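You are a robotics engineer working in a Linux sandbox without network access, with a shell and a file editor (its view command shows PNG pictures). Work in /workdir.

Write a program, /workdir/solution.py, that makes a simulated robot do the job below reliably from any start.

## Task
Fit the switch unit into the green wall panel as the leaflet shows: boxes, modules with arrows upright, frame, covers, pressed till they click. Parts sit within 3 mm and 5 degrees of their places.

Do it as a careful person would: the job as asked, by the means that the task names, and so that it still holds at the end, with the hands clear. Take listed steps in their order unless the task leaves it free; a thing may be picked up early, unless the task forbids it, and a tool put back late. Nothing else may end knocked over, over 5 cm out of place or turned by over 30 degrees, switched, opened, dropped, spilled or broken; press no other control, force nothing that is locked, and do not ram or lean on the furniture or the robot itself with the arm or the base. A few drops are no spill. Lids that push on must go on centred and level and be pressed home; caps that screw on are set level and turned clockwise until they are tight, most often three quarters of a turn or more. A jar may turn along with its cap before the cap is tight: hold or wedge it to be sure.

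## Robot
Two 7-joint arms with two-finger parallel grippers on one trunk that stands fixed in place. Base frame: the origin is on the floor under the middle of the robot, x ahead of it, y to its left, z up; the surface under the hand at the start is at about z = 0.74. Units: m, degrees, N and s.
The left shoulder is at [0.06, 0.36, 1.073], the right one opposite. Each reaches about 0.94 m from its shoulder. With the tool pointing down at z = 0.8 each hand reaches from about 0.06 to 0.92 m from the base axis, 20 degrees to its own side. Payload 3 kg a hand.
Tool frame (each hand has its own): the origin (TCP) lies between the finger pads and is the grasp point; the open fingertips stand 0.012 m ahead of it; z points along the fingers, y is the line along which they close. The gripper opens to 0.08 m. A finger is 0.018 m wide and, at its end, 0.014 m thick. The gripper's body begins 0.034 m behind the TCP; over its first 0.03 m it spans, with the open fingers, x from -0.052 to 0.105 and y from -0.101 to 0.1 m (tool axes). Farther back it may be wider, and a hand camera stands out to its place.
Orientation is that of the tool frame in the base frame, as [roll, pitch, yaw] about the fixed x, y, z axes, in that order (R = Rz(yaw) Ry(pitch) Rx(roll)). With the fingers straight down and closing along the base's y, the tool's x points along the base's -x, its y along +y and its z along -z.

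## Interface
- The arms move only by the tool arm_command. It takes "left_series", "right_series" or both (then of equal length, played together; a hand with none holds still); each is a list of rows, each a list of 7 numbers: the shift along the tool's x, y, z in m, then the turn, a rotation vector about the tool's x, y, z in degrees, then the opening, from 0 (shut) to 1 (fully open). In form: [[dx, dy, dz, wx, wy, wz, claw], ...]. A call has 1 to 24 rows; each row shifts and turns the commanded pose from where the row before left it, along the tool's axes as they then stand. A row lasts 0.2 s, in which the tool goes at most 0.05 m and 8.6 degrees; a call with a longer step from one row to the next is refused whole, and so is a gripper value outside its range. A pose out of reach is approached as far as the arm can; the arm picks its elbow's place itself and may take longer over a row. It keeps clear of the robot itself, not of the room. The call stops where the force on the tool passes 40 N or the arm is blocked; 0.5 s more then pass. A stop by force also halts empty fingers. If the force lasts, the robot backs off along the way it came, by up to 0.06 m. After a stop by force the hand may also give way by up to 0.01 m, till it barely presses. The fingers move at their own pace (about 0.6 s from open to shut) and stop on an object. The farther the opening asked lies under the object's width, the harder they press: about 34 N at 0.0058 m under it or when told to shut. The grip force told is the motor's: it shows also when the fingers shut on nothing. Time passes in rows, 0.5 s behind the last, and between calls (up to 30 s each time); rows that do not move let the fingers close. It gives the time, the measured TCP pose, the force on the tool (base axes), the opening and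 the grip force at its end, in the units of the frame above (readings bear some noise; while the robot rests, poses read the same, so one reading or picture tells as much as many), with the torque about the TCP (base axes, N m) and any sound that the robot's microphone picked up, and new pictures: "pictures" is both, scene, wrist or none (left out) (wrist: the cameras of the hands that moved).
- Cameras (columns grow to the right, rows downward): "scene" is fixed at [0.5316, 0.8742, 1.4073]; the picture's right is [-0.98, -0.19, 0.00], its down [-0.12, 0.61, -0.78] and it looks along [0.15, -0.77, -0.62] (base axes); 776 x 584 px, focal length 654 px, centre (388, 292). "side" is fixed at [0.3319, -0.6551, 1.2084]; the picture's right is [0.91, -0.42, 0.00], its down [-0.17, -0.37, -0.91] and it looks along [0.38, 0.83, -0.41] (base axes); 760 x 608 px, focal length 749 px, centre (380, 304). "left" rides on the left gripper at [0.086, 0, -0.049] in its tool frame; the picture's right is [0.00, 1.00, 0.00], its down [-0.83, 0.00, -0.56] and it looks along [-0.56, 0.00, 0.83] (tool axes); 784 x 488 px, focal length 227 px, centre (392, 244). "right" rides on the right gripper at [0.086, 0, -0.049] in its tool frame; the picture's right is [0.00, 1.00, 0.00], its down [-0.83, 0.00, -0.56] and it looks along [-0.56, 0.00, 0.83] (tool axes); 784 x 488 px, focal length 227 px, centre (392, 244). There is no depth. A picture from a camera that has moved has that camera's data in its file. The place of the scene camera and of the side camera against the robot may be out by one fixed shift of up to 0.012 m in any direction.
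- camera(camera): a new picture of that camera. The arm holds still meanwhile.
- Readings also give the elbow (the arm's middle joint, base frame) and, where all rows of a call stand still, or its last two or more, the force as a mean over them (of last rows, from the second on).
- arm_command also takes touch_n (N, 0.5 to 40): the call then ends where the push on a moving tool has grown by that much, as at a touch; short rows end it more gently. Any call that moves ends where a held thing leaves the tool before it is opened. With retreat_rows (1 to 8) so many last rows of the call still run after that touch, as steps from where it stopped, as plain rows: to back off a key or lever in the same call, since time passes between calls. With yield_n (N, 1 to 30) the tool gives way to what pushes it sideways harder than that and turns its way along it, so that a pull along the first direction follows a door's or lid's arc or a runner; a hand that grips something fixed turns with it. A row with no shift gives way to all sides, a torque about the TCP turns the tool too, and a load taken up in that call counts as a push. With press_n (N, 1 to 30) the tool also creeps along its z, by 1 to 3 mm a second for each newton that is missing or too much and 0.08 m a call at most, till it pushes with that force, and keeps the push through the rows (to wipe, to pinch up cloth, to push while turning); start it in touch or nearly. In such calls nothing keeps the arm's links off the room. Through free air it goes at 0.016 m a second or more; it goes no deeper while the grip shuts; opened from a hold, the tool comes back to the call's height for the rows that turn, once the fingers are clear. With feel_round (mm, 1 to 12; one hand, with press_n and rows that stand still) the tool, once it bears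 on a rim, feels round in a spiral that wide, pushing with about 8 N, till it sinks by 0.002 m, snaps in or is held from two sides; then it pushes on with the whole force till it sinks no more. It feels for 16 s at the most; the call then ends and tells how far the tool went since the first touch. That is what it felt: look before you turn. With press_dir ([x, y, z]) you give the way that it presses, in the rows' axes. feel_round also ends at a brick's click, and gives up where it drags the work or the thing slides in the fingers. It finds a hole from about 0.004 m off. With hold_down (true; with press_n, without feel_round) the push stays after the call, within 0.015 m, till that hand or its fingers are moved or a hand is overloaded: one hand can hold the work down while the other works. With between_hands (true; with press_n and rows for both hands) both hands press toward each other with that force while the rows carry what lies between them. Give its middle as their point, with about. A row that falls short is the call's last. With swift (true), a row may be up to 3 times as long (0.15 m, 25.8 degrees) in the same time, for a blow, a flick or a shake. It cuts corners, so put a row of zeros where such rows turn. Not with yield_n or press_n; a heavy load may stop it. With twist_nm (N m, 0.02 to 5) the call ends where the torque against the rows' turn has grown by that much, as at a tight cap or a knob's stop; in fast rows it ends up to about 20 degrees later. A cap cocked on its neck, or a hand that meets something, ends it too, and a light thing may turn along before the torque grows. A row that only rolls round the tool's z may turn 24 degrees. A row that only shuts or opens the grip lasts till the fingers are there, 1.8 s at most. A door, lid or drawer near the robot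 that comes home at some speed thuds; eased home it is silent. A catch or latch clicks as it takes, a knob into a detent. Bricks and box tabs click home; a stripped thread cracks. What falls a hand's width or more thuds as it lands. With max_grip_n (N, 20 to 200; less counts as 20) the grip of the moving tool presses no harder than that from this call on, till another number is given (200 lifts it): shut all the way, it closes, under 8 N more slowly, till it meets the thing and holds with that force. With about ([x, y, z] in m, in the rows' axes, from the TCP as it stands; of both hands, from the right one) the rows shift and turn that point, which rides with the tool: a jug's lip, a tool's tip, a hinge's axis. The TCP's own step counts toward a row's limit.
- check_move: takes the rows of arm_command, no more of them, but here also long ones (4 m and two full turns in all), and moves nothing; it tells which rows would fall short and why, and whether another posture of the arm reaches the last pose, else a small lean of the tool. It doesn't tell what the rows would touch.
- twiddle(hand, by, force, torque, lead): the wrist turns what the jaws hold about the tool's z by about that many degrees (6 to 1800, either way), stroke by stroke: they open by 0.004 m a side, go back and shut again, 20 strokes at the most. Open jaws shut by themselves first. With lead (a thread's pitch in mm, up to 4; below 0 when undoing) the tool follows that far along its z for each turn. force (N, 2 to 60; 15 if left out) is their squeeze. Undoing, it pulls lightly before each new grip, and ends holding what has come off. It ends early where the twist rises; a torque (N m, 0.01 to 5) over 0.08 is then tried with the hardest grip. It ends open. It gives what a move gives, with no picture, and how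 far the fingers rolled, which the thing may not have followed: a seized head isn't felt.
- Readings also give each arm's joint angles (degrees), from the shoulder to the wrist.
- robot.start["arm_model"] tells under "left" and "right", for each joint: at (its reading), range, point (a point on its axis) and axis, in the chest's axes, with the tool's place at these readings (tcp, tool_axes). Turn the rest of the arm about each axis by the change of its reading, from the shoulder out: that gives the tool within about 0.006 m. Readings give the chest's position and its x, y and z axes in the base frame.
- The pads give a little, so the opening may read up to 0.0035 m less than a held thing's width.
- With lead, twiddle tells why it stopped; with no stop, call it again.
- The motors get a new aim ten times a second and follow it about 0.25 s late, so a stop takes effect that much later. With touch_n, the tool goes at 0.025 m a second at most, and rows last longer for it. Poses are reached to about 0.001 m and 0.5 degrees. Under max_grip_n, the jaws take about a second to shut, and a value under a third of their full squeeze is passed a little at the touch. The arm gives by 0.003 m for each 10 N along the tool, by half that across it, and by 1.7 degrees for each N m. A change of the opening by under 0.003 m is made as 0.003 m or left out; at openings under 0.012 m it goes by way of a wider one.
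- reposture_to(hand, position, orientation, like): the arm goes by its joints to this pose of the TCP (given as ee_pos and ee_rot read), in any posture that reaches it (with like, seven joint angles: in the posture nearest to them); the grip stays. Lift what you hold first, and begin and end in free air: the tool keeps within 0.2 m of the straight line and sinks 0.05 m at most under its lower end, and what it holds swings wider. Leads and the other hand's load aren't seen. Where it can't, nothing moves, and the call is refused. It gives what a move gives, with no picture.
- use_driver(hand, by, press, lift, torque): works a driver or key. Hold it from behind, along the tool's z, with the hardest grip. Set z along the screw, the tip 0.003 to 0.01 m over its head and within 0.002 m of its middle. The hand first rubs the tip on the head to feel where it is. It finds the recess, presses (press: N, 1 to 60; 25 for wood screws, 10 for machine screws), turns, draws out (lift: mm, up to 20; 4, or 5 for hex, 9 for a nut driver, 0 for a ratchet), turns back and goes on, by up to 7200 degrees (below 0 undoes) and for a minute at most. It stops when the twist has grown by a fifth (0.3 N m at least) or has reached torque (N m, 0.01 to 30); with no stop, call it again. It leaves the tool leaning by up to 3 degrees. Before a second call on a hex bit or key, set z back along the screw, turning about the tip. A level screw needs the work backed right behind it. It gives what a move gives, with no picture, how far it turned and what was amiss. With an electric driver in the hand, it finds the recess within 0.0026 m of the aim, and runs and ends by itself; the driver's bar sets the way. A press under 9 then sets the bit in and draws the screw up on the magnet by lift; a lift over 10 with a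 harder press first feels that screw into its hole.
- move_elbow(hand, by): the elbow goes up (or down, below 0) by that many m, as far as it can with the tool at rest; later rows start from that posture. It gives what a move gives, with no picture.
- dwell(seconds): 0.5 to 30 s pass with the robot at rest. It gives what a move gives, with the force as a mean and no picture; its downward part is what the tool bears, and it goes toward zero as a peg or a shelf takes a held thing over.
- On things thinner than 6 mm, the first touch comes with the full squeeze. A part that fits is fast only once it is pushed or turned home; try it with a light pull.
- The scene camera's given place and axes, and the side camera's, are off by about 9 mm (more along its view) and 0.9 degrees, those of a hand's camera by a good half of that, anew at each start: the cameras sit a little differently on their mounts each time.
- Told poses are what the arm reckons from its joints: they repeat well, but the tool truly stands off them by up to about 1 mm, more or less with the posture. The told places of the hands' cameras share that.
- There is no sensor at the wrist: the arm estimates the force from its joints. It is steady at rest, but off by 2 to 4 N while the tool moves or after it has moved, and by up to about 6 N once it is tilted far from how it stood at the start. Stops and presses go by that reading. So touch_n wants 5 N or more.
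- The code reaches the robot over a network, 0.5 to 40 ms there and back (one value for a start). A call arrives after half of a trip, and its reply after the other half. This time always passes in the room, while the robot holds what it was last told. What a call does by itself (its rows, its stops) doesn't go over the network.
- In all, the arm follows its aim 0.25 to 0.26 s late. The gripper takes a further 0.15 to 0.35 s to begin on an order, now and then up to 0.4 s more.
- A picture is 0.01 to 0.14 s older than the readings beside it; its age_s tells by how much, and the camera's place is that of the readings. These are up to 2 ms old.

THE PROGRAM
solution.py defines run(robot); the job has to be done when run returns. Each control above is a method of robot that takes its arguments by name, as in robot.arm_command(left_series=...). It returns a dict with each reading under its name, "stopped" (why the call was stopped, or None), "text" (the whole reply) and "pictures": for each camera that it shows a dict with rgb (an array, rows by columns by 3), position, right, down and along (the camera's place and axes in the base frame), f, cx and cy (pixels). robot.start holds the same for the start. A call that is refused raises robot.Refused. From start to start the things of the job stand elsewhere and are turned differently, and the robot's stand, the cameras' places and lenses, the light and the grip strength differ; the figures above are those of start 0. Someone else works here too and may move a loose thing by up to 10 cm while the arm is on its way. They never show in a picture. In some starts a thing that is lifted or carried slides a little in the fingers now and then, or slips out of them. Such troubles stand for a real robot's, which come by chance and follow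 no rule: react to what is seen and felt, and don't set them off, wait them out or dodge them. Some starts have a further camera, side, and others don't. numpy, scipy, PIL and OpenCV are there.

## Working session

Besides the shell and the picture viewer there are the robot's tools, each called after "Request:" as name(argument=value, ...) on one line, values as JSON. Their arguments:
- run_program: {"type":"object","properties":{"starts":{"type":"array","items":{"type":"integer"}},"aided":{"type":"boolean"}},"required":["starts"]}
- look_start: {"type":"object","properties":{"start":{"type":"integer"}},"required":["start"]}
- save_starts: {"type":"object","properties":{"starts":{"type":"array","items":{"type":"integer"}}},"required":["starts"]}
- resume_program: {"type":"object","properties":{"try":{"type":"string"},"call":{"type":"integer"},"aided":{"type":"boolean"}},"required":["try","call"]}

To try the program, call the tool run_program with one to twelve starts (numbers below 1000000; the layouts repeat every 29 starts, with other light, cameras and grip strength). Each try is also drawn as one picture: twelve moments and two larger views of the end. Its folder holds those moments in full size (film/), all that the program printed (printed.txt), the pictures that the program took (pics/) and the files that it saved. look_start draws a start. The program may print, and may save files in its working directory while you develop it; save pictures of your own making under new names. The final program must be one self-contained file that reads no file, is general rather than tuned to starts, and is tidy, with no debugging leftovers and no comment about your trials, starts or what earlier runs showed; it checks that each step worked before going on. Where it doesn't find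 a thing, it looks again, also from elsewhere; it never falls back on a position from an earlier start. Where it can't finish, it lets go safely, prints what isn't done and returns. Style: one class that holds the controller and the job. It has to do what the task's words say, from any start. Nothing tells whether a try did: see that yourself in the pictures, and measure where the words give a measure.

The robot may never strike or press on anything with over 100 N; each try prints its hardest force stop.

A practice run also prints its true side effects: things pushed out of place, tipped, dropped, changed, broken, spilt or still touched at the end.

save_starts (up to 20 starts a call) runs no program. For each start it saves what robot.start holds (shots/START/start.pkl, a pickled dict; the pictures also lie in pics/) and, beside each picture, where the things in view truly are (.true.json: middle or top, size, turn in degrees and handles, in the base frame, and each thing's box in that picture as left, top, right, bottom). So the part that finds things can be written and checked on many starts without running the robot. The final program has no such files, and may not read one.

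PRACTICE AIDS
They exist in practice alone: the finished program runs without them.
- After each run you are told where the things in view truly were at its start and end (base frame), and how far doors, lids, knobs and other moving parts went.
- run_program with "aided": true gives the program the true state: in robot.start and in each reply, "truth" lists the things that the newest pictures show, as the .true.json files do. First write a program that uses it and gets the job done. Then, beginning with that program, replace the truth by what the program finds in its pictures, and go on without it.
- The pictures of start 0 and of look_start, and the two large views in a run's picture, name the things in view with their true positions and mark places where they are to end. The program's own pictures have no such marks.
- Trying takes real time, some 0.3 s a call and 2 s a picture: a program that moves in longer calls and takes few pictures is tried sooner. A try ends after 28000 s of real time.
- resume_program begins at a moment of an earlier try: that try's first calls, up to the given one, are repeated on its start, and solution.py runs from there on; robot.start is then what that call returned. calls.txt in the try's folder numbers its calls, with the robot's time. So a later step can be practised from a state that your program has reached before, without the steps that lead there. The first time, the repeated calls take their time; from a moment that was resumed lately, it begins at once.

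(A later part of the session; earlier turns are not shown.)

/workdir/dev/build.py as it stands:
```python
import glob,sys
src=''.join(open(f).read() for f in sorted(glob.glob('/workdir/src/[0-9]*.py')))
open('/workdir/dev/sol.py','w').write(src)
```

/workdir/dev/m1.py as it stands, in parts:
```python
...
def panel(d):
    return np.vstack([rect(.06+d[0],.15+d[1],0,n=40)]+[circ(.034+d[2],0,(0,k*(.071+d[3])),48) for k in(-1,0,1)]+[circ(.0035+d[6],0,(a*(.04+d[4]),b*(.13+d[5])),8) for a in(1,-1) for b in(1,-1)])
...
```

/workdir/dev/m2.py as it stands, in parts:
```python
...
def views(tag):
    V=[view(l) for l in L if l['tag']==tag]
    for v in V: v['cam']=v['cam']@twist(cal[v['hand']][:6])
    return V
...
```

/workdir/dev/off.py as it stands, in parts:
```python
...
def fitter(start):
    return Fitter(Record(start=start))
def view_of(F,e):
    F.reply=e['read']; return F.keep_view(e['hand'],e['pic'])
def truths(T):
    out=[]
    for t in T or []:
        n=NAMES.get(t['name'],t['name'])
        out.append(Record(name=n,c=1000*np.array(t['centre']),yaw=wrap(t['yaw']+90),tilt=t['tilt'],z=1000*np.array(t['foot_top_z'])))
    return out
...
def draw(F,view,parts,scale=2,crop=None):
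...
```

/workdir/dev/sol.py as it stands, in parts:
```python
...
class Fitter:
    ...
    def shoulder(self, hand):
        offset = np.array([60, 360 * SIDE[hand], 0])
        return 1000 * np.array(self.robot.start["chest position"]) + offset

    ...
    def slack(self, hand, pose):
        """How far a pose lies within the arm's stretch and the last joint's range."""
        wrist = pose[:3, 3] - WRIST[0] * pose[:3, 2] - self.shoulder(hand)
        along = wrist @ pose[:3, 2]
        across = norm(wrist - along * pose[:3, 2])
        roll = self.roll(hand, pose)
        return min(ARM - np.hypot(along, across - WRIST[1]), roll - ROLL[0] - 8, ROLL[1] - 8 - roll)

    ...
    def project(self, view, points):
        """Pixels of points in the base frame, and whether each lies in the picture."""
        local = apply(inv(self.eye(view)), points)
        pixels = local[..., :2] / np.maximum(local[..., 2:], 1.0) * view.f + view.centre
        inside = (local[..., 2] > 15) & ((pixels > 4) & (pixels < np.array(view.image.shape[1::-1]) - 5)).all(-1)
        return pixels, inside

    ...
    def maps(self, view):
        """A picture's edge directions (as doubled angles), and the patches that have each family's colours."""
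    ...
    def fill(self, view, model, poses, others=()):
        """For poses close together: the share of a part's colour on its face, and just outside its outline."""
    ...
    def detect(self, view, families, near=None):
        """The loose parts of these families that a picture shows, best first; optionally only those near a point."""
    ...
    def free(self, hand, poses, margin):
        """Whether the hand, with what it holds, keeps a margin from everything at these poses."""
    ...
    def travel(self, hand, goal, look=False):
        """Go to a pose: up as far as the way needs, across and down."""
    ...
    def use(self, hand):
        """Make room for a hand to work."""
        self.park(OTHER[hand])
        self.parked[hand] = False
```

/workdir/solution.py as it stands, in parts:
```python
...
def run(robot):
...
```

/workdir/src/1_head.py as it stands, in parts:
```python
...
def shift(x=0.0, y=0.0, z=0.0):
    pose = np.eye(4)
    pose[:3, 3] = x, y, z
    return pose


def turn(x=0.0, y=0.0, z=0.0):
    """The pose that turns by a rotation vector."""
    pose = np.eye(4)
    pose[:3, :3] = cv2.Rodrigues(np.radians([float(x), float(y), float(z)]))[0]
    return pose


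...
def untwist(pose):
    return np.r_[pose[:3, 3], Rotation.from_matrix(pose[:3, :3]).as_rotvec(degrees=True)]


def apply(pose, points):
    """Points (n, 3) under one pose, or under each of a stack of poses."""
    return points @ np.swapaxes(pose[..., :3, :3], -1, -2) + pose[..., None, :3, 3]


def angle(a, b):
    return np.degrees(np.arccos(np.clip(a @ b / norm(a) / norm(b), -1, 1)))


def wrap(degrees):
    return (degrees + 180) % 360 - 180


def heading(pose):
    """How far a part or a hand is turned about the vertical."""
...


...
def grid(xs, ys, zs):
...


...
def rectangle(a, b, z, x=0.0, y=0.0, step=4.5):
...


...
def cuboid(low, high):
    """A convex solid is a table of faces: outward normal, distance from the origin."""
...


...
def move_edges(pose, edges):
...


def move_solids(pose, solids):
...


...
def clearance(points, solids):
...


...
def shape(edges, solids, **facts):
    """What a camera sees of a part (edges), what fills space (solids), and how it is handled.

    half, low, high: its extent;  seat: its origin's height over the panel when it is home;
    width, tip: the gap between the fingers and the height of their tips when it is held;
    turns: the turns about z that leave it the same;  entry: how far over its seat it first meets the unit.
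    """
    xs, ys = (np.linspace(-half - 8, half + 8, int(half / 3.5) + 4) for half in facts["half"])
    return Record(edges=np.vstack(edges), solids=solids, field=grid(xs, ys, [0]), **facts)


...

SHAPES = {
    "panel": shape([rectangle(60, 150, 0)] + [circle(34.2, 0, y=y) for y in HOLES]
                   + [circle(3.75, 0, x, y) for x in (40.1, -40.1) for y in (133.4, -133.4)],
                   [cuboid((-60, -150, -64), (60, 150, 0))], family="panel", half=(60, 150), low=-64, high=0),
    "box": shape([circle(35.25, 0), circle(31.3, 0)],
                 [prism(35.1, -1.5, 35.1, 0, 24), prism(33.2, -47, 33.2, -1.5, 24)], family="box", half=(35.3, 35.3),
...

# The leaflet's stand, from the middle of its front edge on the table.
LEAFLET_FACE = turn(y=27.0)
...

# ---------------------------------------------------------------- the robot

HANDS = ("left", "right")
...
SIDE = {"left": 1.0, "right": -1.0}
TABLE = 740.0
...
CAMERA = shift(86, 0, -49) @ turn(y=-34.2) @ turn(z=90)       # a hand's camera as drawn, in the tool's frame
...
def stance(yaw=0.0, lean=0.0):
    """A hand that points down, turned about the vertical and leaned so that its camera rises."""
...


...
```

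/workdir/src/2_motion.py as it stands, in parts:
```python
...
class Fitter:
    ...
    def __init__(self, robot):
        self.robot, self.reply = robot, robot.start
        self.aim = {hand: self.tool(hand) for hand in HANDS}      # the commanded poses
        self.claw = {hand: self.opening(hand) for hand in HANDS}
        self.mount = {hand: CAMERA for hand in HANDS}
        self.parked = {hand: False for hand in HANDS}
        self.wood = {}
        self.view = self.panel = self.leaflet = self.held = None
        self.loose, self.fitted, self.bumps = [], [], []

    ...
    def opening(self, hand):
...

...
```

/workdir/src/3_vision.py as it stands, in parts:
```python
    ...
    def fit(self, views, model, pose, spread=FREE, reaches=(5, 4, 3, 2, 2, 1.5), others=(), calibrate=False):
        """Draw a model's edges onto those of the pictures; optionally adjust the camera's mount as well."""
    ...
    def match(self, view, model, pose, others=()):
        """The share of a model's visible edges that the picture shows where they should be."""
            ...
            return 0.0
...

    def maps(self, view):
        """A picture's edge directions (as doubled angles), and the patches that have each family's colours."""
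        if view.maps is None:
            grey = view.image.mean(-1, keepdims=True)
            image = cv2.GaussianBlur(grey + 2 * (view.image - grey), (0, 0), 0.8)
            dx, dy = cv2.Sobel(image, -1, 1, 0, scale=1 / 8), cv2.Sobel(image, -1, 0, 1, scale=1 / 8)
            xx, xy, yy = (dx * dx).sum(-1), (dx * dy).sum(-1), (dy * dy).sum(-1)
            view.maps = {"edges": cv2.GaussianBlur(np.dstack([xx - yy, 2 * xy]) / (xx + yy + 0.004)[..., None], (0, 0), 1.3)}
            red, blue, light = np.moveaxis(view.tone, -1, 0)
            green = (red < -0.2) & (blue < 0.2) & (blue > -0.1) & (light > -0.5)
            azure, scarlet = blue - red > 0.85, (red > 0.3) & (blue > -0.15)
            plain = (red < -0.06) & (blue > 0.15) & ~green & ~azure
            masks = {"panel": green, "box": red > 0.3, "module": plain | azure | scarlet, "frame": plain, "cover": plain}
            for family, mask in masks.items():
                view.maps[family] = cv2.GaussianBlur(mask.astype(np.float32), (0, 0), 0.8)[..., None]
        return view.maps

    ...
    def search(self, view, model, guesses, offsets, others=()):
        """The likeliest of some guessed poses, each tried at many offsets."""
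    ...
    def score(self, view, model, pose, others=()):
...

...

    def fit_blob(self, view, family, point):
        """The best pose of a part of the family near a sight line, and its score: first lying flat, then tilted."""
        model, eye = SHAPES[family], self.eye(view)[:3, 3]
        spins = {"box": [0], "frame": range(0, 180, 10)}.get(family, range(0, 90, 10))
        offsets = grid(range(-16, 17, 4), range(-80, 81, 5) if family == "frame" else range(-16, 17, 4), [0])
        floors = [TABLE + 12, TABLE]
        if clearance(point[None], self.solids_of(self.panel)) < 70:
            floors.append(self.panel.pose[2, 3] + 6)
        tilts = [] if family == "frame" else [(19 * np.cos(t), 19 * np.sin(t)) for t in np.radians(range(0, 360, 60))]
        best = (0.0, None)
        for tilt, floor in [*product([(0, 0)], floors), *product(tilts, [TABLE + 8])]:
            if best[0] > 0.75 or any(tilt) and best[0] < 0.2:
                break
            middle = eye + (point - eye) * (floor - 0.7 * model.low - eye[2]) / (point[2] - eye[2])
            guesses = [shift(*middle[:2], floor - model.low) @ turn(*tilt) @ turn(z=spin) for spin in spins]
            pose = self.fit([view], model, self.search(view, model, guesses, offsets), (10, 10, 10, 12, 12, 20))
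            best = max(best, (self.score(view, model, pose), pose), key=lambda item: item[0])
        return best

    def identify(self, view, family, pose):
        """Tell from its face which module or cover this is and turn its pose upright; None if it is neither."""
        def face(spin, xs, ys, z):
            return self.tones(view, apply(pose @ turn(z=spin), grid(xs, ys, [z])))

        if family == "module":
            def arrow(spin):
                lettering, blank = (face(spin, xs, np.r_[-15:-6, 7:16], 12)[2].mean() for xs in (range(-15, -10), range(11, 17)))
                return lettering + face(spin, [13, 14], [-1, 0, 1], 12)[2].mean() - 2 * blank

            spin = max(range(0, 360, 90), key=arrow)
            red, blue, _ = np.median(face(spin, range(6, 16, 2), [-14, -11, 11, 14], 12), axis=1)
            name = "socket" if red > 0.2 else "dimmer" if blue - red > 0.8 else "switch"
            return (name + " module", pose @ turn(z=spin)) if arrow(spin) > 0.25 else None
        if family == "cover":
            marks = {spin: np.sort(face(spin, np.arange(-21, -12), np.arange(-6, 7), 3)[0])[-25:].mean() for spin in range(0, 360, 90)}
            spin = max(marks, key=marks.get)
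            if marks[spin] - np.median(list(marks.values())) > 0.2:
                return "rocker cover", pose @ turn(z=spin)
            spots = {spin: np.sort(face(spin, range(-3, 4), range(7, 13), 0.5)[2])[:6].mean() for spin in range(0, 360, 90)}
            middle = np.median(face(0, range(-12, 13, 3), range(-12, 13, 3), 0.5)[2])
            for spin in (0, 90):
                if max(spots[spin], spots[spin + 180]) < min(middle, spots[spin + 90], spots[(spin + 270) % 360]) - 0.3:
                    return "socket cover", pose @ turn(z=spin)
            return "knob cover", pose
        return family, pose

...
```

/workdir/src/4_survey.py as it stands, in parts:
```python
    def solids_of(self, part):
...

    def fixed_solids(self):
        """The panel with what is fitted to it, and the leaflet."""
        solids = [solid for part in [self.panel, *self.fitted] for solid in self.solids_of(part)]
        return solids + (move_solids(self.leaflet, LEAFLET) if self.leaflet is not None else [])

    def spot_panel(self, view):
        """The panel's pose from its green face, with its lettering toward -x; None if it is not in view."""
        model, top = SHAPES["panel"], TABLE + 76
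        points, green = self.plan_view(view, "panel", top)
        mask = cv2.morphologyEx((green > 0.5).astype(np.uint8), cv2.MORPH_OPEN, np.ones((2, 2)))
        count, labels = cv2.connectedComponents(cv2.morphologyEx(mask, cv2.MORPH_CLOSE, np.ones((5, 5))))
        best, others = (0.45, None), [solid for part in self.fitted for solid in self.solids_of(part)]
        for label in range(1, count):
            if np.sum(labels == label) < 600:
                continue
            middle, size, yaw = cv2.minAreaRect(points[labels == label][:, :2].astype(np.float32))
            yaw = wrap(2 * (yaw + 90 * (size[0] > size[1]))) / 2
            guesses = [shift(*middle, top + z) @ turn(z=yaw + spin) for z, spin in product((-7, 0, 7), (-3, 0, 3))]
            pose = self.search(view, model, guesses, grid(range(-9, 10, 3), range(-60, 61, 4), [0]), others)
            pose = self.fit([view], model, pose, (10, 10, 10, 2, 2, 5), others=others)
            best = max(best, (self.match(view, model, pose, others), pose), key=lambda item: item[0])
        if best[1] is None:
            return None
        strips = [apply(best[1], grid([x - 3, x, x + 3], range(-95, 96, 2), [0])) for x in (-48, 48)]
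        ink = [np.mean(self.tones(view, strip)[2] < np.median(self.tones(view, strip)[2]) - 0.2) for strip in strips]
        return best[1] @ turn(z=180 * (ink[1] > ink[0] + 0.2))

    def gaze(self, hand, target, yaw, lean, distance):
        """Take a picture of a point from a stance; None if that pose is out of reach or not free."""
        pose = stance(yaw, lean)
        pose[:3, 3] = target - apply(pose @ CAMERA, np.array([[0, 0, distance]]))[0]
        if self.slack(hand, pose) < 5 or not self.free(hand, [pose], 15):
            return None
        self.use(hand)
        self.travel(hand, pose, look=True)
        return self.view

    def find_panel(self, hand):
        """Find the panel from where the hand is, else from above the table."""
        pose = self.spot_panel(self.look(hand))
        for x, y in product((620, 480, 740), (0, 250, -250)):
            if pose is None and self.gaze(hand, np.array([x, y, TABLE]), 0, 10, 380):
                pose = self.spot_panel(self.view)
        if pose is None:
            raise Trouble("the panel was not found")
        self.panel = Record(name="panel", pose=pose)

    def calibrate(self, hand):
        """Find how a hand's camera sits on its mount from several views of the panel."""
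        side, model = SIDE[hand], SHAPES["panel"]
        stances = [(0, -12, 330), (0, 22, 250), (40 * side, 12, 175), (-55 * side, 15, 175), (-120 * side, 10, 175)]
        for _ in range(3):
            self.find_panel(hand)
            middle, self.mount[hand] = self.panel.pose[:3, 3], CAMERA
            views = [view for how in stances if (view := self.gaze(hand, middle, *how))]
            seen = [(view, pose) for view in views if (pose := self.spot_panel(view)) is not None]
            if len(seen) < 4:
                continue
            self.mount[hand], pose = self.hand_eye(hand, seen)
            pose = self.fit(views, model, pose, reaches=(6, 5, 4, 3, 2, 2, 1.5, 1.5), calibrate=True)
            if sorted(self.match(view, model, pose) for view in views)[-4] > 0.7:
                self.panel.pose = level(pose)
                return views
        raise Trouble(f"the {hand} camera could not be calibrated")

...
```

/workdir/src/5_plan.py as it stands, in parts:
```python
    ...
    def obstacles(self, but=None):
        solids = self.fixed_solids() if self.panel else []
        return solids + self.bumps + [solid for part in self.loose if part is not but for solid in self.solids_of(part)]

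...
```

View /workdir/view/a.png

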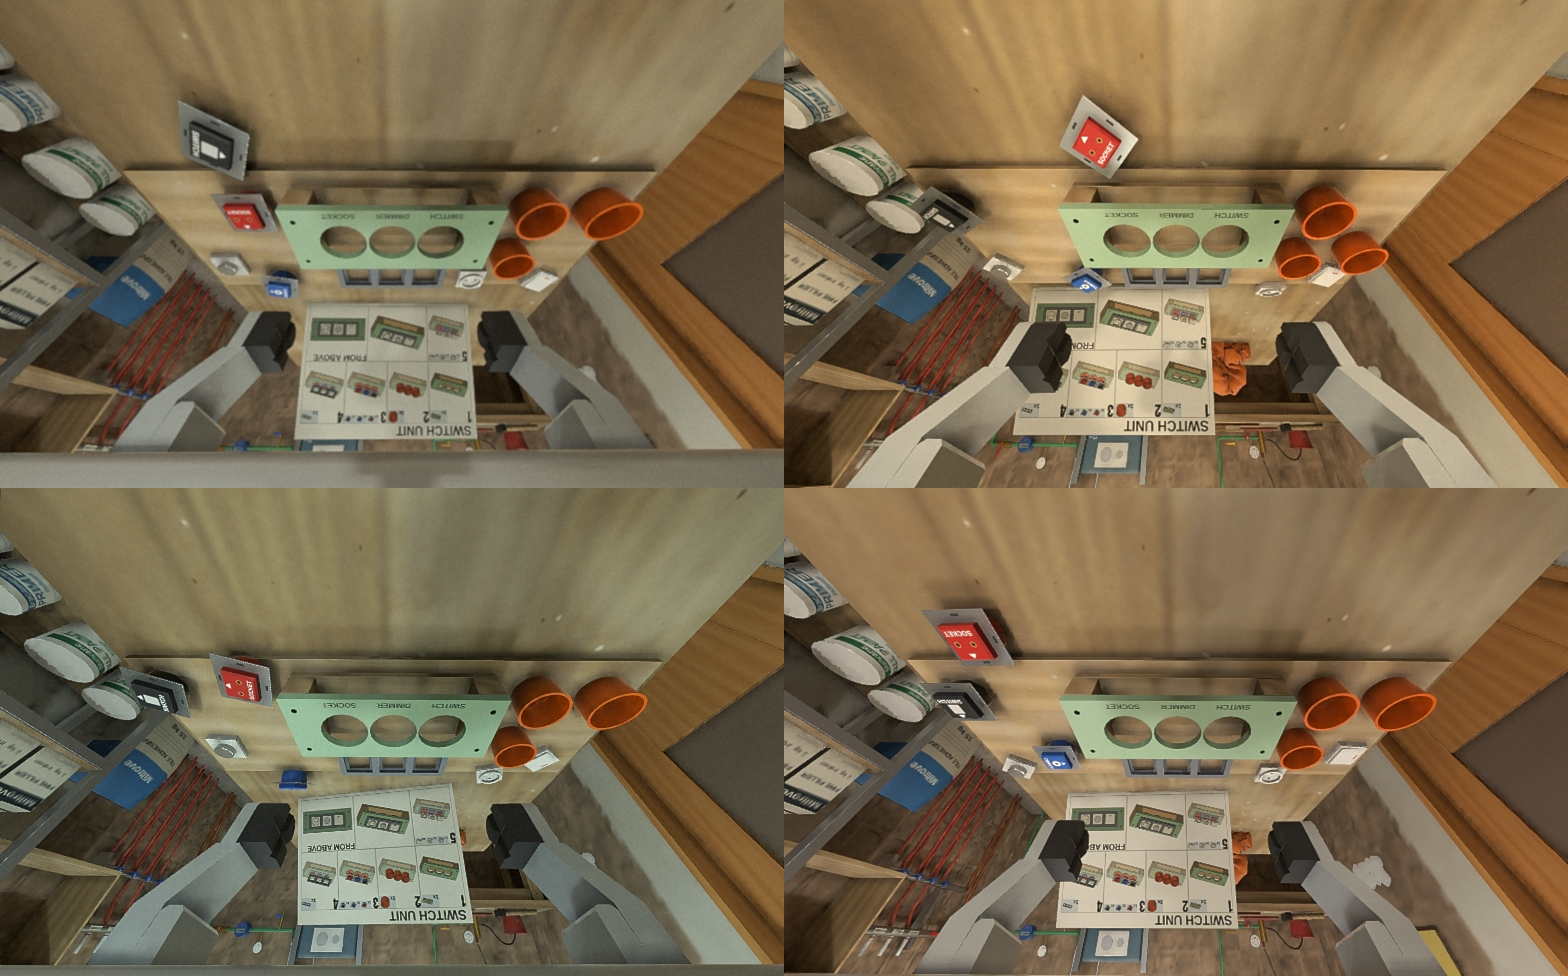

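```bash
cd /workdir && python3 - <<'EOF'
p='src/1_head.py'; s=open(p).read()
a=s.index("# The leaflet's stand"); b=s.index('# ---------------------------------------------------------------- the robot')
s=s[:a].rstrip()+'\n\n\n'+s[b:]
s=s.replace('''    "box": shape(''','''    "leaflet": shape([rectangle(148.5, 210, 0, step=12)], [cuboid((-160, -210, -120), (148.5, 210, 0))],
                     family="leaflet", half=(148.5, 210)),
    "box": shape(''')
s=s.replace("int(half / 3.5) + 4)","min(int(half / 3.5) + 4, 36))")
open(p,'w').write(s)
p='src/3_vision.py'; s=open(p).read()
s=s.replace('''"frame": plain, "cover": plain}''','''"frame": plain, "cover": plain,
                     "leaflet": (red < 0) & (blue > 0.08)}''')
a=s.index('    def fit_blob('); b=s.index('    def identify(')
s=s[:a]+'''    def fit_blob(self, view, family, point):
        """The best pose of a part of the family near a sight line, and its score: first lying flat, then tilted."""
        models = [SHAPES[name] for name in SHAPES if name.endswith(" cover")] if family == "cover" else [SHAPES[family]]
        spins = {"box": [0], "frame": range(0, 180, 10)}.get(family, range(0, 90, 10))
        offsets = grid(range(-16, 17, 4), range(-80, 81, 5) if family == "frame" else range(-16, 17, 4), [0])
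        floors, eye = [TABLE + 12 + 8 * (family == "frame"), TABLE], self.eye(view)[:3, 3]
        if clearance(point[None], self.solids_of(self.panel)) < 70:
            floors.append(self.panel.pose[2, 3] + 6)
        tilts = [] if family == "frame" else [(19 * np.cos(t), 19 * np.sin(t)) for t in np.radians(range(0, 360, 60))]
        best = (0.0, None)
        for tilt, floor in [*product([(0, 0)], floors), *product(tilts, [TABLE + 8])]:
            if best[0] > 0.76 or any(tilt) and best[0] < 0.25:
                break
            middle = eye + (point - eye) * (floor - 0.8 * models[0].low - eye[2]) / (point[2] - eye[2])
            guesses = [shift(*middle[:2], floor - models[0].low) @ turn(*tilt) @ turn(z=spin) for spin in spins]
            rough = self.search(view, SHAPES[family], guesses, offsets)
            for model in models:
                guesses = [rough @ turn(z=spin) for spin in (-5, -2.5, 0, 2.5, 5)]
                pose = self.search(view, model, guesses, grid(range(-6, 7, 2), range(-6, 7, 2), [0]))
                pose = self.fit([view], model, pose, (10, 10, 5, 12, 12, 20) if any(tilt) else (10, 10, 2, 1, 1, 20), (4, 3, 2))
                pose = self.fit([view], model, pose, (10, 10, 10, 12, 12, 20), (3, 2, 1.5))
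                best = max(best, (self.score(view, model, pose), pose), key=lambda item: item[0])
        return best

'''+s[b:]
open(p,'w').write(s)
p='src/4_survey.py'; s=open(p).read()
a=s.index('    def fixed_solids('); b=s.index('    def spot_panel(')
s=s[:a]+'''    def fixed_solids(self):
        """The panel with what is fitted to it, and the leaflet."""
        return [solid for part in [self.panel, self.leaflet, *self.fitted] if part for solid in self.solids_of(part)]

'''+s[b:]
s+='''
    def spot_leaflet(self, view):
        """The leaflet, which leans back behind the panel; None if the picture does not show it."""
        model, others = SHAPES["leaflet"], self.solids_of(self.panel)
        middle = shift(*self.panel.pose[:2, 3], TABLE + 132)
        guesses = [shift(x, y) @ middle @ turn(z=yaw) @ turn(y=-63)
                   for x, y, yaw in product(range(240, 440, 20), (-130, 0, 130), range(-20, 21, 8))]
        pose = self.search(view, model, guesses, grid([0], range(-65, 66, 10), [0]), others)
        pose = self.fit([view], model, pose, (8, 30, 30, 10, 2, 5), (9, 7, 5, 4, 3, 2), others)
        return Record(name="leaflet", pose=pose) if self.score(view, model, pose, others) > 0.35 else None
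'''
open(p,'w').write(s)
p='src/5_plan.py'; s=open(p).read()
s=s.replace("solids = self.fixed_solids() if self.panel else []\n        return solids + self.bumps + [solid for part in self.loose if part is not but for solid in self.solids_of(part)]",
"loose = [solid for part in self.loose if part is not but for solid in self.solids_of(part)]\n        return self.fixed_solids() + self.bumps + loose")
open(p,'w').write(s)
p='src/2_motion.py'; s=open(p).read()
s=s.replace("self.claw = {hand: self.opening(hand) for hand in HANDS}","self.claw = {hand: 80.0 for hand in HANDS}")
open(p,'w').write(s)
EOF
cd dev && cat >> off.py <<'EOF'
def load(run):
    import glob
    return pickle.load(open(glob.glob(f'/workdir/runs/{run}*/log.pkl')[0] if not run[-1].isdigit() else f'/workdir/runs/{run}/log.pkl','rb'))
def restore(F,e):
    st=pickle.loads(e['state'])
    for k,v in st.items(): setattr(F,k,v)
    return view_of(F,e)
EOF
cat > t6.py <<'EOF'
from off import *
for s in (2,3,5,9,18):
    L=load(f'009_start{s}'); F=fitter(L[0]['read']); restore(F,L[-1])
    for h in HANDS:
        e=[e for e in L if e['hand']==h][1]; v=view_of(F,e); t0=time.time(); l=F.spot_leaflet(v)
        print(s,h,l and (l.pose[:3,3],heading(l.pose).round(1),angle(l.pose[:3,2],np.array([0,0,1.])).round(1),F.score(v,SHAPES['leaflet'],l.pose).round(2)),round(time.time()-t0,1))
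for s in (26,6,10):
    L=load(f'009_start{s}'); F=fitter(L[0]['read']); print('start',s)
    for e in L[:7]:
        v=view_of(F,e); p=F.spot_panel(v); print(e['call'],e['read']['right_ee_pos'],e['read']['right_ee_rot'],None if p is None else (untwist(p),round(F.match(v,SHAPES['panel'],p),2)),F.wood)
EOF
python3 t6.py
```

```text
2 left (array([968.72, -14.24, 876.73]), np.float64(2.6), np.float64(62.1), np.float64(0.86)) 0.5
2 right (array([974.54, -13.01, 873.96]), np.float64(0.2), np.float64(61.2), np.float64(0.76)) 0.6
3 left (array([1017.  ,  -21.12,  868.88]), np.float64(1.7), np.float64(66.5), np.float64(0.61)) 0.5
3 right (array([1007.79,  -21.11,  875.18]), np.float64(-4.2), np.float64(61.3), np.float64(0.74)) 0.5
5 left (array([ 851.71, -173.85,  861.71]), np.float64(-5.4), np.float64(63.3), np.float64(0.78)) 0.5
5 right (array([ 832.62, -186.05,  879.45]), np.float64(5.4), np.float64(62.3), np.float64(0.7)) 0.5
9 left (array([1017.04,  -25.14,  876.66]), np.float64(2.8), np.float64(62.6), np.float64(0.9)) 0.5
9 right (array([1027.62,  -26.89,  872.48]), np.float64(3.6), np.float64(63.0), np.float64(0.88)) 0.5
18 left (array([974.76, -41.89, 874.29]), np.float64(12.2), np.float64(60.9), np.float64(0.75)) 0.5
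18 right (array([977.82, -43.21, 875.07]), np.float64(10.3), np.float64(60.7), np.float64(0.95)) 0.5
start 26
1 [0.4845, -0.214, 1.0251] [180.0, 0.1, -180.0] (array([595.43,  53.21, 834.35,   0.21,  -0.13,   0.51]), 0.95) {'right': array([ 0.26, -0.37,  4.74], dtype=float32)}
3 [0.4514, 0.0538, 1.0327] [180.0, 12.0, 179.9] (array([593.61,  53.37, 832.94,   0.21,  -0.08,   0.53]), 0.96) {'right': array([ 0.27, -0.37,  4.71], dtype=float32)}
4 [0.6042, 0.0534, 1.0009] [180.0, -22.1, -179.9] (array([603.72,  52.92, 833.87,   0.35,   0.04,   0.43]), 0.97) {'right': array([ 0.25, -0.38,  4.8 ], dtype=float32)}
5 [0.6015, 0.0484, 0.9308] [180.0, -12.1, 139.9] None {'right': array([ 0.27, -0.41,  4.84], dtype=float32)}
6 [0.6028, 0.0639, 0.93] [179.9, -14.9, -125.1] None {'right': array([ 0.24, -0.37,  4.87], dtype=float32)}
7 [0.5932, 0.0572, 0.9314] [179.9, -9.8, -59.7] None {'right': array([ 0.27, -0.4 ,  4.87], dtype=float32)}
8 [0.5933, 0.0572, 0.9313] [179.9, -9.8, -59.7] (array([597.  ,  50.3 , 830.36,  -1.62,   1.2 ,   1.4 ]), 0.46) {'right': array([ 0.27, -0.41,  4.79], dtype=float32)}
start 6
1 [0.4073, -0.0498, 1.054] [-180.0, 0.0, -180.0] (array([655.41, 147.89, 819.18,   0.13,  -0.49,   0.01]), 0.94) {'right': array([ 0.21, -0.37,  4.56], dtype=float32)}
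3 [0.5115, 0.1474, 1.0175] [-179.8, 11.9, -179.9] (array([654.14, 148.49, 818.75,   0.19,  -0.4 ,  -0.21]), 0.95) {'right': array([ 0.24, -0.4 ,  4.57], dtype=float32)}
4 [0.6612, 0.1432, 0.915] [179.8, -12.1, 140.1] (array([650.67, 146.99, 816.26,  -0.29,  -0.4 ,  -0.24]), 0.95) {'right': array([ 0.25, -0.43,  4.69], dtype=float32)}
6 [0.653, 0.1518, 0.9159] [180.0, -9.8, -60.1] (array([649.  , 155.48, 816.53,   0.39,   0.23,  -0.27]), 0.95) {'right': array([ 0.24, -0.42,  4.67], dtype=float32)}
7 [0.653, 0.1518, 0.9159] [180.0, -9.8, -60.1] (array([648.95, 155.55, 816.49,   0.37,   0.22,  -0.26]), 0.94) {'right': array([ 0.24, -0.42,  4.6 ], dtype=float32)}
8 [0.5052, 0.1554, 1.0153] [179.9, 12.2, 179.8] (array([653.65, 148.44, 818.48,   0.12,  -0.28,  -0.21]), 0.96) {'right': array([ 0.24, -0.39,  4.67], dtype=float32)}
9 [0.6553, 0.1507, 0.9126] [-180.0, -11.9, 140.1] (array([650.68, 146.97, 816.52,  -0.29,  -0.35,  -0.26]), 0.95) {'right': array([ 0.25, -0.43,  4.66], dtype=float32)}
start 10
1 [0.6387, -0.1292, 1.0478] [180.0, 0.1, 180.0] (array([597.71, 152.66, 802.33,  -0.18,  -0.06,   0.84]), 0.94) {'right': array([ 0.21, -0.36,  4.75], dtype=float32)}
3 [0.4529, 0.1524, 1.0008] [-180.0, 12.0, -179.8] (array([604.24, 155.28, 804.03,  -0.33,   0.  ,   0.93]), 0.95) {'right': array([ 0.23, -0.37,  4.7 ], dtype=float32)}
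4 [0.6037, 0.1471, 0.8989] [-180.0, -12.0, 140.0] (array([601.67, 153.94, 803.43,   0.04,  -0.06,   0.9 ]), 0.92) {'right': array([ 0.24, -0.41,  4.75], dtype=float32)}
5 [0.5955, 0.1571, 0.8987] [180.0, -9.9, -60.2] (array([597.63, 148.1 , 803.43,   0.05,  -0.29,   0.9 ]), 0.94) {'right': array([ 0.23, -0.39,  4.83], dtype=float32)}
6 [0.5954, 0.1571, 0.8986] [180.0, -9.9, -60.2] (array([597.63, 148.1 , 803.43,   0.05,  -0.25,   0.94]), 0.94) {'right': array([ 0.23, -0.39,  4.87], dtype=float32)}
7 [0.4541, 0.1476, 1.001] [-180.0, 12.1, -179.9] (array([604.37, 155.36, 803.71,  -0.25,  -0.  ,   0.95]), 0.95) {'right': array([ 0.23, -0.37,  4.82], dtype=float32)}
8 [0.6034, 0.1421, 0.8995] [-179.9, -12.2, 139.8] (array([601.46, 154.01, 803.27,   0.04,  -0.03,   0.81]), 0.93) {'right': array([ 0.24, -0.4 ,  4.89], dtype=float32)}
```

```bash
cd /workdir && python3 - <<'EOF'
p='src/1_head.py'; s=open(p).read()
s=s.replace('''    "leaflet": shape([rectangle(148.5, 210, 0, step=12)], [cuboid((-160, -210, -120), (148.5, 210, 0))],
                     family="leaflet", half=(148.5, 210)),
''','''    "leaflet": leaflet_shape(),
''')
s=s.replace('''SHAPES = {''','''def leaflet_shape():
    """A sheet that leans back on its stand; the origin is on the table under its middle."""
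    sheet = shape([rectangle(148.5, 210, 0, step=10)], [cuboid((-149, -210, -120), (149, 210, 0))], half=(148.5, 210))
    pose = shift(z=133) @ turn(y=-63)
    return Record(edges=move_edges(pose, sheet.edges), solids=move_solids(pose, sheet.solids),
                  field=apply(pose, sheet.field), family="leaflet")


SHAPES = {''')
open(p,'w').write(s)
p='src/4_survey.py'; s=open(p).read()
s=s.replace('''            guesses = [shift(*middle, top + z) @ turn(z=yaw + spin) for z, spin in product((-7, 0, 7), (-3, 0, 3))]
''','''            sight = self.eye(view)[:3, 3] - (*middle, top)
            guesses = [shift(*(*middle, top) + sight * z / sight[2]) @ turn(z=yaw + spin)
                       for z, spin in product(range(-24, 25, 6), (-3, 0, 3))]
''')
s=s.replace("grid(range(-9, 10, 3), range(-60, 61, 4), [0]), others)","grid(range(-6, 7, 3), range(-48, 49, 4), [0]), others)")
a=s.index('    def spot_leaflet(')
s=s[:a]+'''    def find_leaflet(self, views):
        """Find the leaflet behind the panel, so that the hands can keep off it."""
        model, others = SHAPES["leaflet"], self.solids_of(self.panel)
        middle = shift(*self.panel.pose[:2, 3], TABLE)
        guesses = [shift(x, y) @ middle @ turn(z=yaw) for x, y, yaw in product(range(240, 440, 20), (-130, 0, 130), range(-20, 21, 5))]
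        for view in views[:2]:
            pose = self.search(view, model, guesses, grid([-7, 0, 7], range(-65, 66, 10), [0]), others)
            pose = self.fit([view], model, pose, (20, 20, 0.5, 0.1, 0.1, 10), (7, 5, 4), others)
            pose = self.fit(views, model, pose, (20, 20, 0.5, 0.1, 0.1, 10), (7, 5, 4, 3, 2, 2), others)
            if self.score(view, model, pose, others) > 0.35:
                self.leaflet = Record(name="leaflet", pose=pose)
                return
'''
a=s.index('    def gaze('); b=s.index('    def find_panel(')
s=s[:a]+'''    def gaze(self, hand, target, yaw, lean, distance):
        """Take a picture of a point from a stance, nearer to the shoulder if need be; None if there is no such pose."""
        pose = stance(yaw, lean)
        pose[:3, 3] = target - apply(pose @ CAMERA, np.array([[0, 0, distance]]))[0]
        inward = (self.shoulder(hand) - pose[:3, 3]) * (1, 1, 0)
        for way in range(0, 130, 15):
            nearer = shift(*way * inward / norm(inward)) @ pose
            if self.slack(hand, nearer) > 5 and self.free(hand, [nearer], 15):
                self.use(hand)
                self.travel(hand, nearer, look=True)
                return self.view
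        return None

'''+s[b:]
s=s.replace("(40 * side, 12, 175), (-55 * side, 15, 175), (-120 * side, 10, 175)]","(40 * side, 12, 185), (-55 * side, 15, 185), (-120 * side, 10, 185)]")
open(p,'w').write(s)
EOF
cd dev && cat > t6.py <<'EOF'
from off import *
for s in (2,3,5,9,18):
    L=load(f'009_start{s}'); F=fitter(L[0]['read']); restore(F,L[-1])
    for h in HANDS:
        V=[view_of(F,e) for e in L if e['hand']==h][1:6]; t0=time.time(); F.leaflet=None; F.find_leaflet(V); l=F.leaflet
        print(s,h,l and (l.pose[:3,3],heading(l.pose).round(1),F.score(V[0],SHAPES['leaflet'],l.pose).round(2)),round(time.time()-t0,1))
    for e in L:
        if e['tag']=='survey':
            v=view_of(F,e); t0=time.time(); P=F.detect(v,['box','module','cover','frame']); T=truths(e['truth'])
            out=[]
            for p in P:
                c=middle(p); t=min(T,key=lambda t:norm(t.c-c)); dy=wrap(heading(p.pose)-t.yaw); dy=min(abs(wrap(dy-k)) for k in SHAPES[p.name].turns) if p.name!='box' else 0
                ok=t.name==p.name and norm(c-t.c)<4 and dy<4
                out.append(f'{p.name[:8]} {p.score:.2f}'+('' if ok else f' BAD({t.name} {norm(c-t.c):.0f}mm {dy:.0f}deg)'))
            miss=[t.name for t in T if t.name in SHAPES and t.name not in('panel','leaflet') and (t.c[1]-F.panel.pose[1,3])*SIDE[e['hand']]>50 and not any(norm(middle(p)-t.c)<30 for p in P)]
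            print('    ',e['hand'],'%.0fs'%(time.time()-t0),out,'MISS' if miss else '',miss or '')
L=load('009_start26'); F=fitter(L[0]['read'])
for e in L[:7]:
    v=view_of(F,e); p=F.spot_panel(v); print(None if p is None else (untwist(p),round(F.match(v,SHAPES['panel'],p),2)))
EOF
python3 t6.py
```

```text
2 left (array([970.73, -10.45, 741.64]), np.float64(-1.1), np.float64(0.7)) 1.0
2 right (array([978.8 , -16.04, 738.93]), np.float64(1.4), np.float64(0.63)) 1.4
     right 10s ['frame 0.86', 'switch m 0.86', 'dimmer m 0.81', 'knob cov 0.80 BAD(knob cover 5mm 0deg)', 'socket m 0.79', 'knob cov 0.46 BAD(knob cover 240mm 19deg)', 'knob cov 0.43 BAD(knob cover 200mm 11deg)']  
     right 8s ['frame 0.90', 'dimmer m 0.89', 'knob cov 0.85', 'knob cov 0.72 BAD(knob cover 216mm 1deg)', 'rocker c 0.64 BAD(socket module 13mm 2deg)', 'knob cov 0.41 BAD(knob cover 199mm 4deg)'] MISS ['switch module']
     left 8s ['box 0.94', 'box 0.94', 'box 0.94', 'frame 0.84', 'rocker c 0.75', 'socket c 0.70']  
     left 7s ['box 0.97', 'box 0.96', 'frame 0.83', 'socket c 0.77', 'rocker c 0.76', 'box 0.67']  
3 left (array([1013.69,  -18.11,  740.08]), np.float64(-2.4), np.float64(0.55)) 1.2
3 right (array([1007.96,  -19.38,  741.33]), np.float64(-4.8), np.float64(0.67)) 1.2
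     right 10s ['frame 0.78', 'knob cov 0.74', 'socket m 0.73', 'dimmer m 0.68', 'switch m 0.52', 'knob cov 0.50 BAD(knob cover 232mm 28deg)']  
     right 8s ['knob cov 0.80', 'frame 0.79', 'dimmer m 0.72'] MISS ['switch module', 'socket module']
     left 10s ['box 0.99', 'box 0.98', 'box 0.96', 'frame 0.88', 'knob cov 0.76 BAD(socket cover 3mm 0deg)', 'knob cov 0.70 BAD(socket cover 255mm 6deg)', 'rocker c 0.62 BAD(rocker cover 9mm 1deg)', 'knob cov 0.49 BAD(socket cover 101mm 1deg)']  
     left 7s ['box 0.97', 'box 0.94 BAD(box 6mm 0deg)', 'frame 0.93', 'box 0.79 BAD(box 6mm 0deg)', 'rocker c 0.74', 'knob cov 0.68 BAD(socket cover 2mm 0deg)']  
5 left (array([ 958.74, -167.33,  739.99]), np.float64(2.4), np.float64(0.43)) 1.3
5 right (array([ 841.38, -182.92,  739.73]), np.float64(2.6), np.float64(0.49)) 1.3
     right 10s ['socket m 0.75', 'dimmer m 0.67', 'knob cov 0.66', 'switch m 0.65']  
     right 8s ['knob cov 0.80', 'switch m 0.78', 'dimmer m 0.70', 'knob cov 0.68 BAD(switch module 147mm 29deg)'] MISS ['socket module']
     left 7s ['box 0.98', 'box 0.97', 'box 0.97', 'frame 0.87', 'rocker c 0.79', 'knob cov 0.77 BAD(frame 192mm 2deg)', 'knob cov 0.72 BAD(socket cover 2mm 0deg)']  
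     left 6s ['box 0.98', 'box 0.96', 'rocker c 0.80', 'knob cov 0.75 BAD(socket cover 2mm 0deg)', 'frame 0.40 BAD(frame 99mm 90deg)'] MISS ['box']
9 left (array([1019.69,  -23.96,  740.93]), np.float64(3.3), np.float64(0.75)) 1.2
9 right (array([1027.17,  -26.45,  739.9 ]), np.float64(1.4), np.float64(0.77)) 1.0
     right 9s ['frame 0.89 BAD(frame 4mm 0deg)', 'socket m 0.85', 'dimmer m 0.81', 'switch m 0.78', 'knob cov 0.76', 'knob cov 0.43 BAD(knob cover 294mm 41deg)', 'knob cov 0.41 BAD(switch module 264mm 6deg)']  
     right 9s ['frame 0.91', 'dimmer m 0.85', 'switch m 0.83', 'knob cov 0.82', 'switch m 0.48 BAD(switch module 163mm 170deg)'] MISS ['socket module']
     left 10s ['box 0.98', 'box 0.98', 'box 0.97', 'frame 0.89', 'rocker c 0.76', 'socket c 0.75', 'knob cov 0.71 BAD(rocker cover 241mm 5deg)', 'knob cov 0.63 BAD(socket cover 163mm 7deg)', 'frame 0.48 BAD(rocker cover 262mm 53deg)']  
     left 6s ['box 0.98', 'box 0.96', 'box 0.95', 'frame 0.90', 'socket c 0.77', 'rocker c 0.76']  
18 left (array([974.76, -41.6 , 740.55]), np.float64(11.4), np.float64(0.61)) 1.1
18 right (array([976.82, -43.83, 740.96]), np.float64(11.0), np.float64(0.76)) 1.3
     right 9s ['frame 0.85', 'socket m 0.80', 'knob cov 0.73', 'switch m 0.69', 'knob cov 0.47 BAD(dimmer module 233mm 15deg)', 'dimmer m 0.46 BAD(dimmer module 14mm 7deg)']  
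     right 9s ['frame 0.89', 'knob cov 0.85', 'dimmer m 0.65', 'switch m 0.48 BAD(switch module 139mm 156deg)', 'knob cov 0.43 BAD(knob cover 202mm 7deg)', 'knob cov 0.41 BAD(dimmer module 154mm 12deg)'] MISS ['switch module', 'socket module']
     left 9s ['box 0.99', 'box 0.98', 'box 0.97', 'frame 0.87', 'rocker c 0.84', 'socket c 0.76', 'knob cov 0.61 BAD(socket cover 126mm 3deg)']  
     left 8s ['box 0.97', 'box 0.95 BAD(box 8mm 0deg)', 'frame 0.89', 'rocker c 0.83', 'socket c 0.80', 'knob cov 0.47 BAD(socket cover 139mm 4deg)', 'knob cov 0.42 BAD(rocker cover 93mm 32deg)'] MISS ['box']
(array([595.32,  53.06, 834.5 ,   0.18,  -0.11,   0.49]), 0.95)
(array([593.58,  53.36, 832.97,   0.21,  -0.08,   0.53]), 0.96)
(array([603.72,  52.92, 833.88,   0.35,   0.04,   0.43]), 0.97)
(array([601.51,  51.59, 834.23,   0.22,  -0.31,   0.37]), 0.95)
(array([599.25,  52.71, 834.09,   0.31,   0.15,   0.4 ]), 0.96)
(array([598.53,  49.81, 834.29,   0.08,   0.1 ,   0.39]), 0.96)
(array([598.57,  49.88, 834.32,   0.11,   0.04,   0.44]), 0.96)
```

```bash
cd /workdir/dev && cat > t7.py <<'EOF'
from off import *
ims=[]
for s,k,name in [(3,0,'socket cover'),(3,1,'socket cover'),(5,0,'socket cover'),(3,0,'rocker cover'),(3,0,'switch module'),(2,0,'knob cover'),(18,0,'dimmer module'),(3,1,'box')]:
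    L=load(f'009_start{s}'); F=fitter(L[0]['read']); restore(F,L[-1]); h='left' if name in('socket cover','rocker cover','box') else 'right'
    e=[e for e in L if e['hand']==h and e['tag']=='survey'][k]; v=view_of(F,e)
    t=[t for t in truths(e['truth']) if t.name==name][0]; m=SHAPES[name]
    P=F.detect(v,[m.family],t.c); p=min(P,key=lambda p:norm(middle(p)-t.c))
    print(s,name,p.name,p.score,middle(p)-t.c,t.tilt,untwist(p.pose),F.match(v,SHAPES[p.name],p.pose),F.fill(v,m,p.pose[None]))
    u=F.project(v,t.c[None])[0][0]
    im=draw(F,v,[p],4); mk=cv2.resize((F.maps(v)[m.family]*255).astype(np.uint8),None,fx=4,fy=4)
    c=lambda a:cv2.getRectSubPix(a,(380,380),(float(u[0]*4),float(u[1]*4)))
    ims.append(np.vstack([c(im),cv2.cvtColor(c(mk),cv2.COLOR_GRAY2BGR)[::2,::2].repeat(2,1)]))
cv2.imwrite('/workdir/view/a.png',np.vstack([np.hstack(ims[:4]),np.hstack(ims[4:])]))
EOF
python3 t7.py
```

```text
3 socket cover knob cover 0.7574777471740147 [2.29 0.93 1.44] 15 [869.29 193.93 758.44  -1.01  16.47  -5.37] 0.8255167394403484 (array([0.99]), array([0.27]))
3 socket cover knob cover 0.6766811367135803 [1.47 0.52 1.58] 15 [868.47 193.52 758.58  -0.93  16.81  -5.42] 0.7376326146497463 (array([0.93]), array([0.29]))
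5 socket cover knob cover 0.7192585251367836 [ 1.11 -0.5   1.32] 16 [768.11 167.5  758.32  -0.47  17.33   1.06] 0.7715134446134998 (array([0.93]), array([0.24]))
3 rocker cover rocker cover 0.6219367753325596 [ 2.68  3.96 -7.6 ] 0 [720.53 334.33 756.63  -4.18   9.95 176.77] 0.6413201196273616 (array([0.98]), array([0.05]))
3 switch module switch module 0.5173075031752005 [-0.62 -0.09  0.41] 0 [ 578.43 -350.19  780.41   -0.34    1.07 -163.27] 0.6505171724186058 (array([1.]), array([0.34]))
2 knob cover knob cover 0.7990054878374585 [ 1.66 -0.97 -4.25] 0 [ 719.66 -322.97  759.75   -0.37    0.17   -0.43] 0.8333641649320228 (array([1.]), array([0.07]))
18 dimmer module dimmer module 0.4623690394289461 [12.98  4.68 -4.05] 27 [ 827.75 -221.23  771.4   -25.46   14.92 -153.12] 0.5152312416084135 (array([0.92]), array([0.17]))
3 box box 0.7859898211041256 [ 0.89 -3.31 -5.31] 0 [624.63 214.99 793.12  -3.03  -3.2   -4.98] 0.9353265197778574 (array([0.74]), array([0.03]))
```

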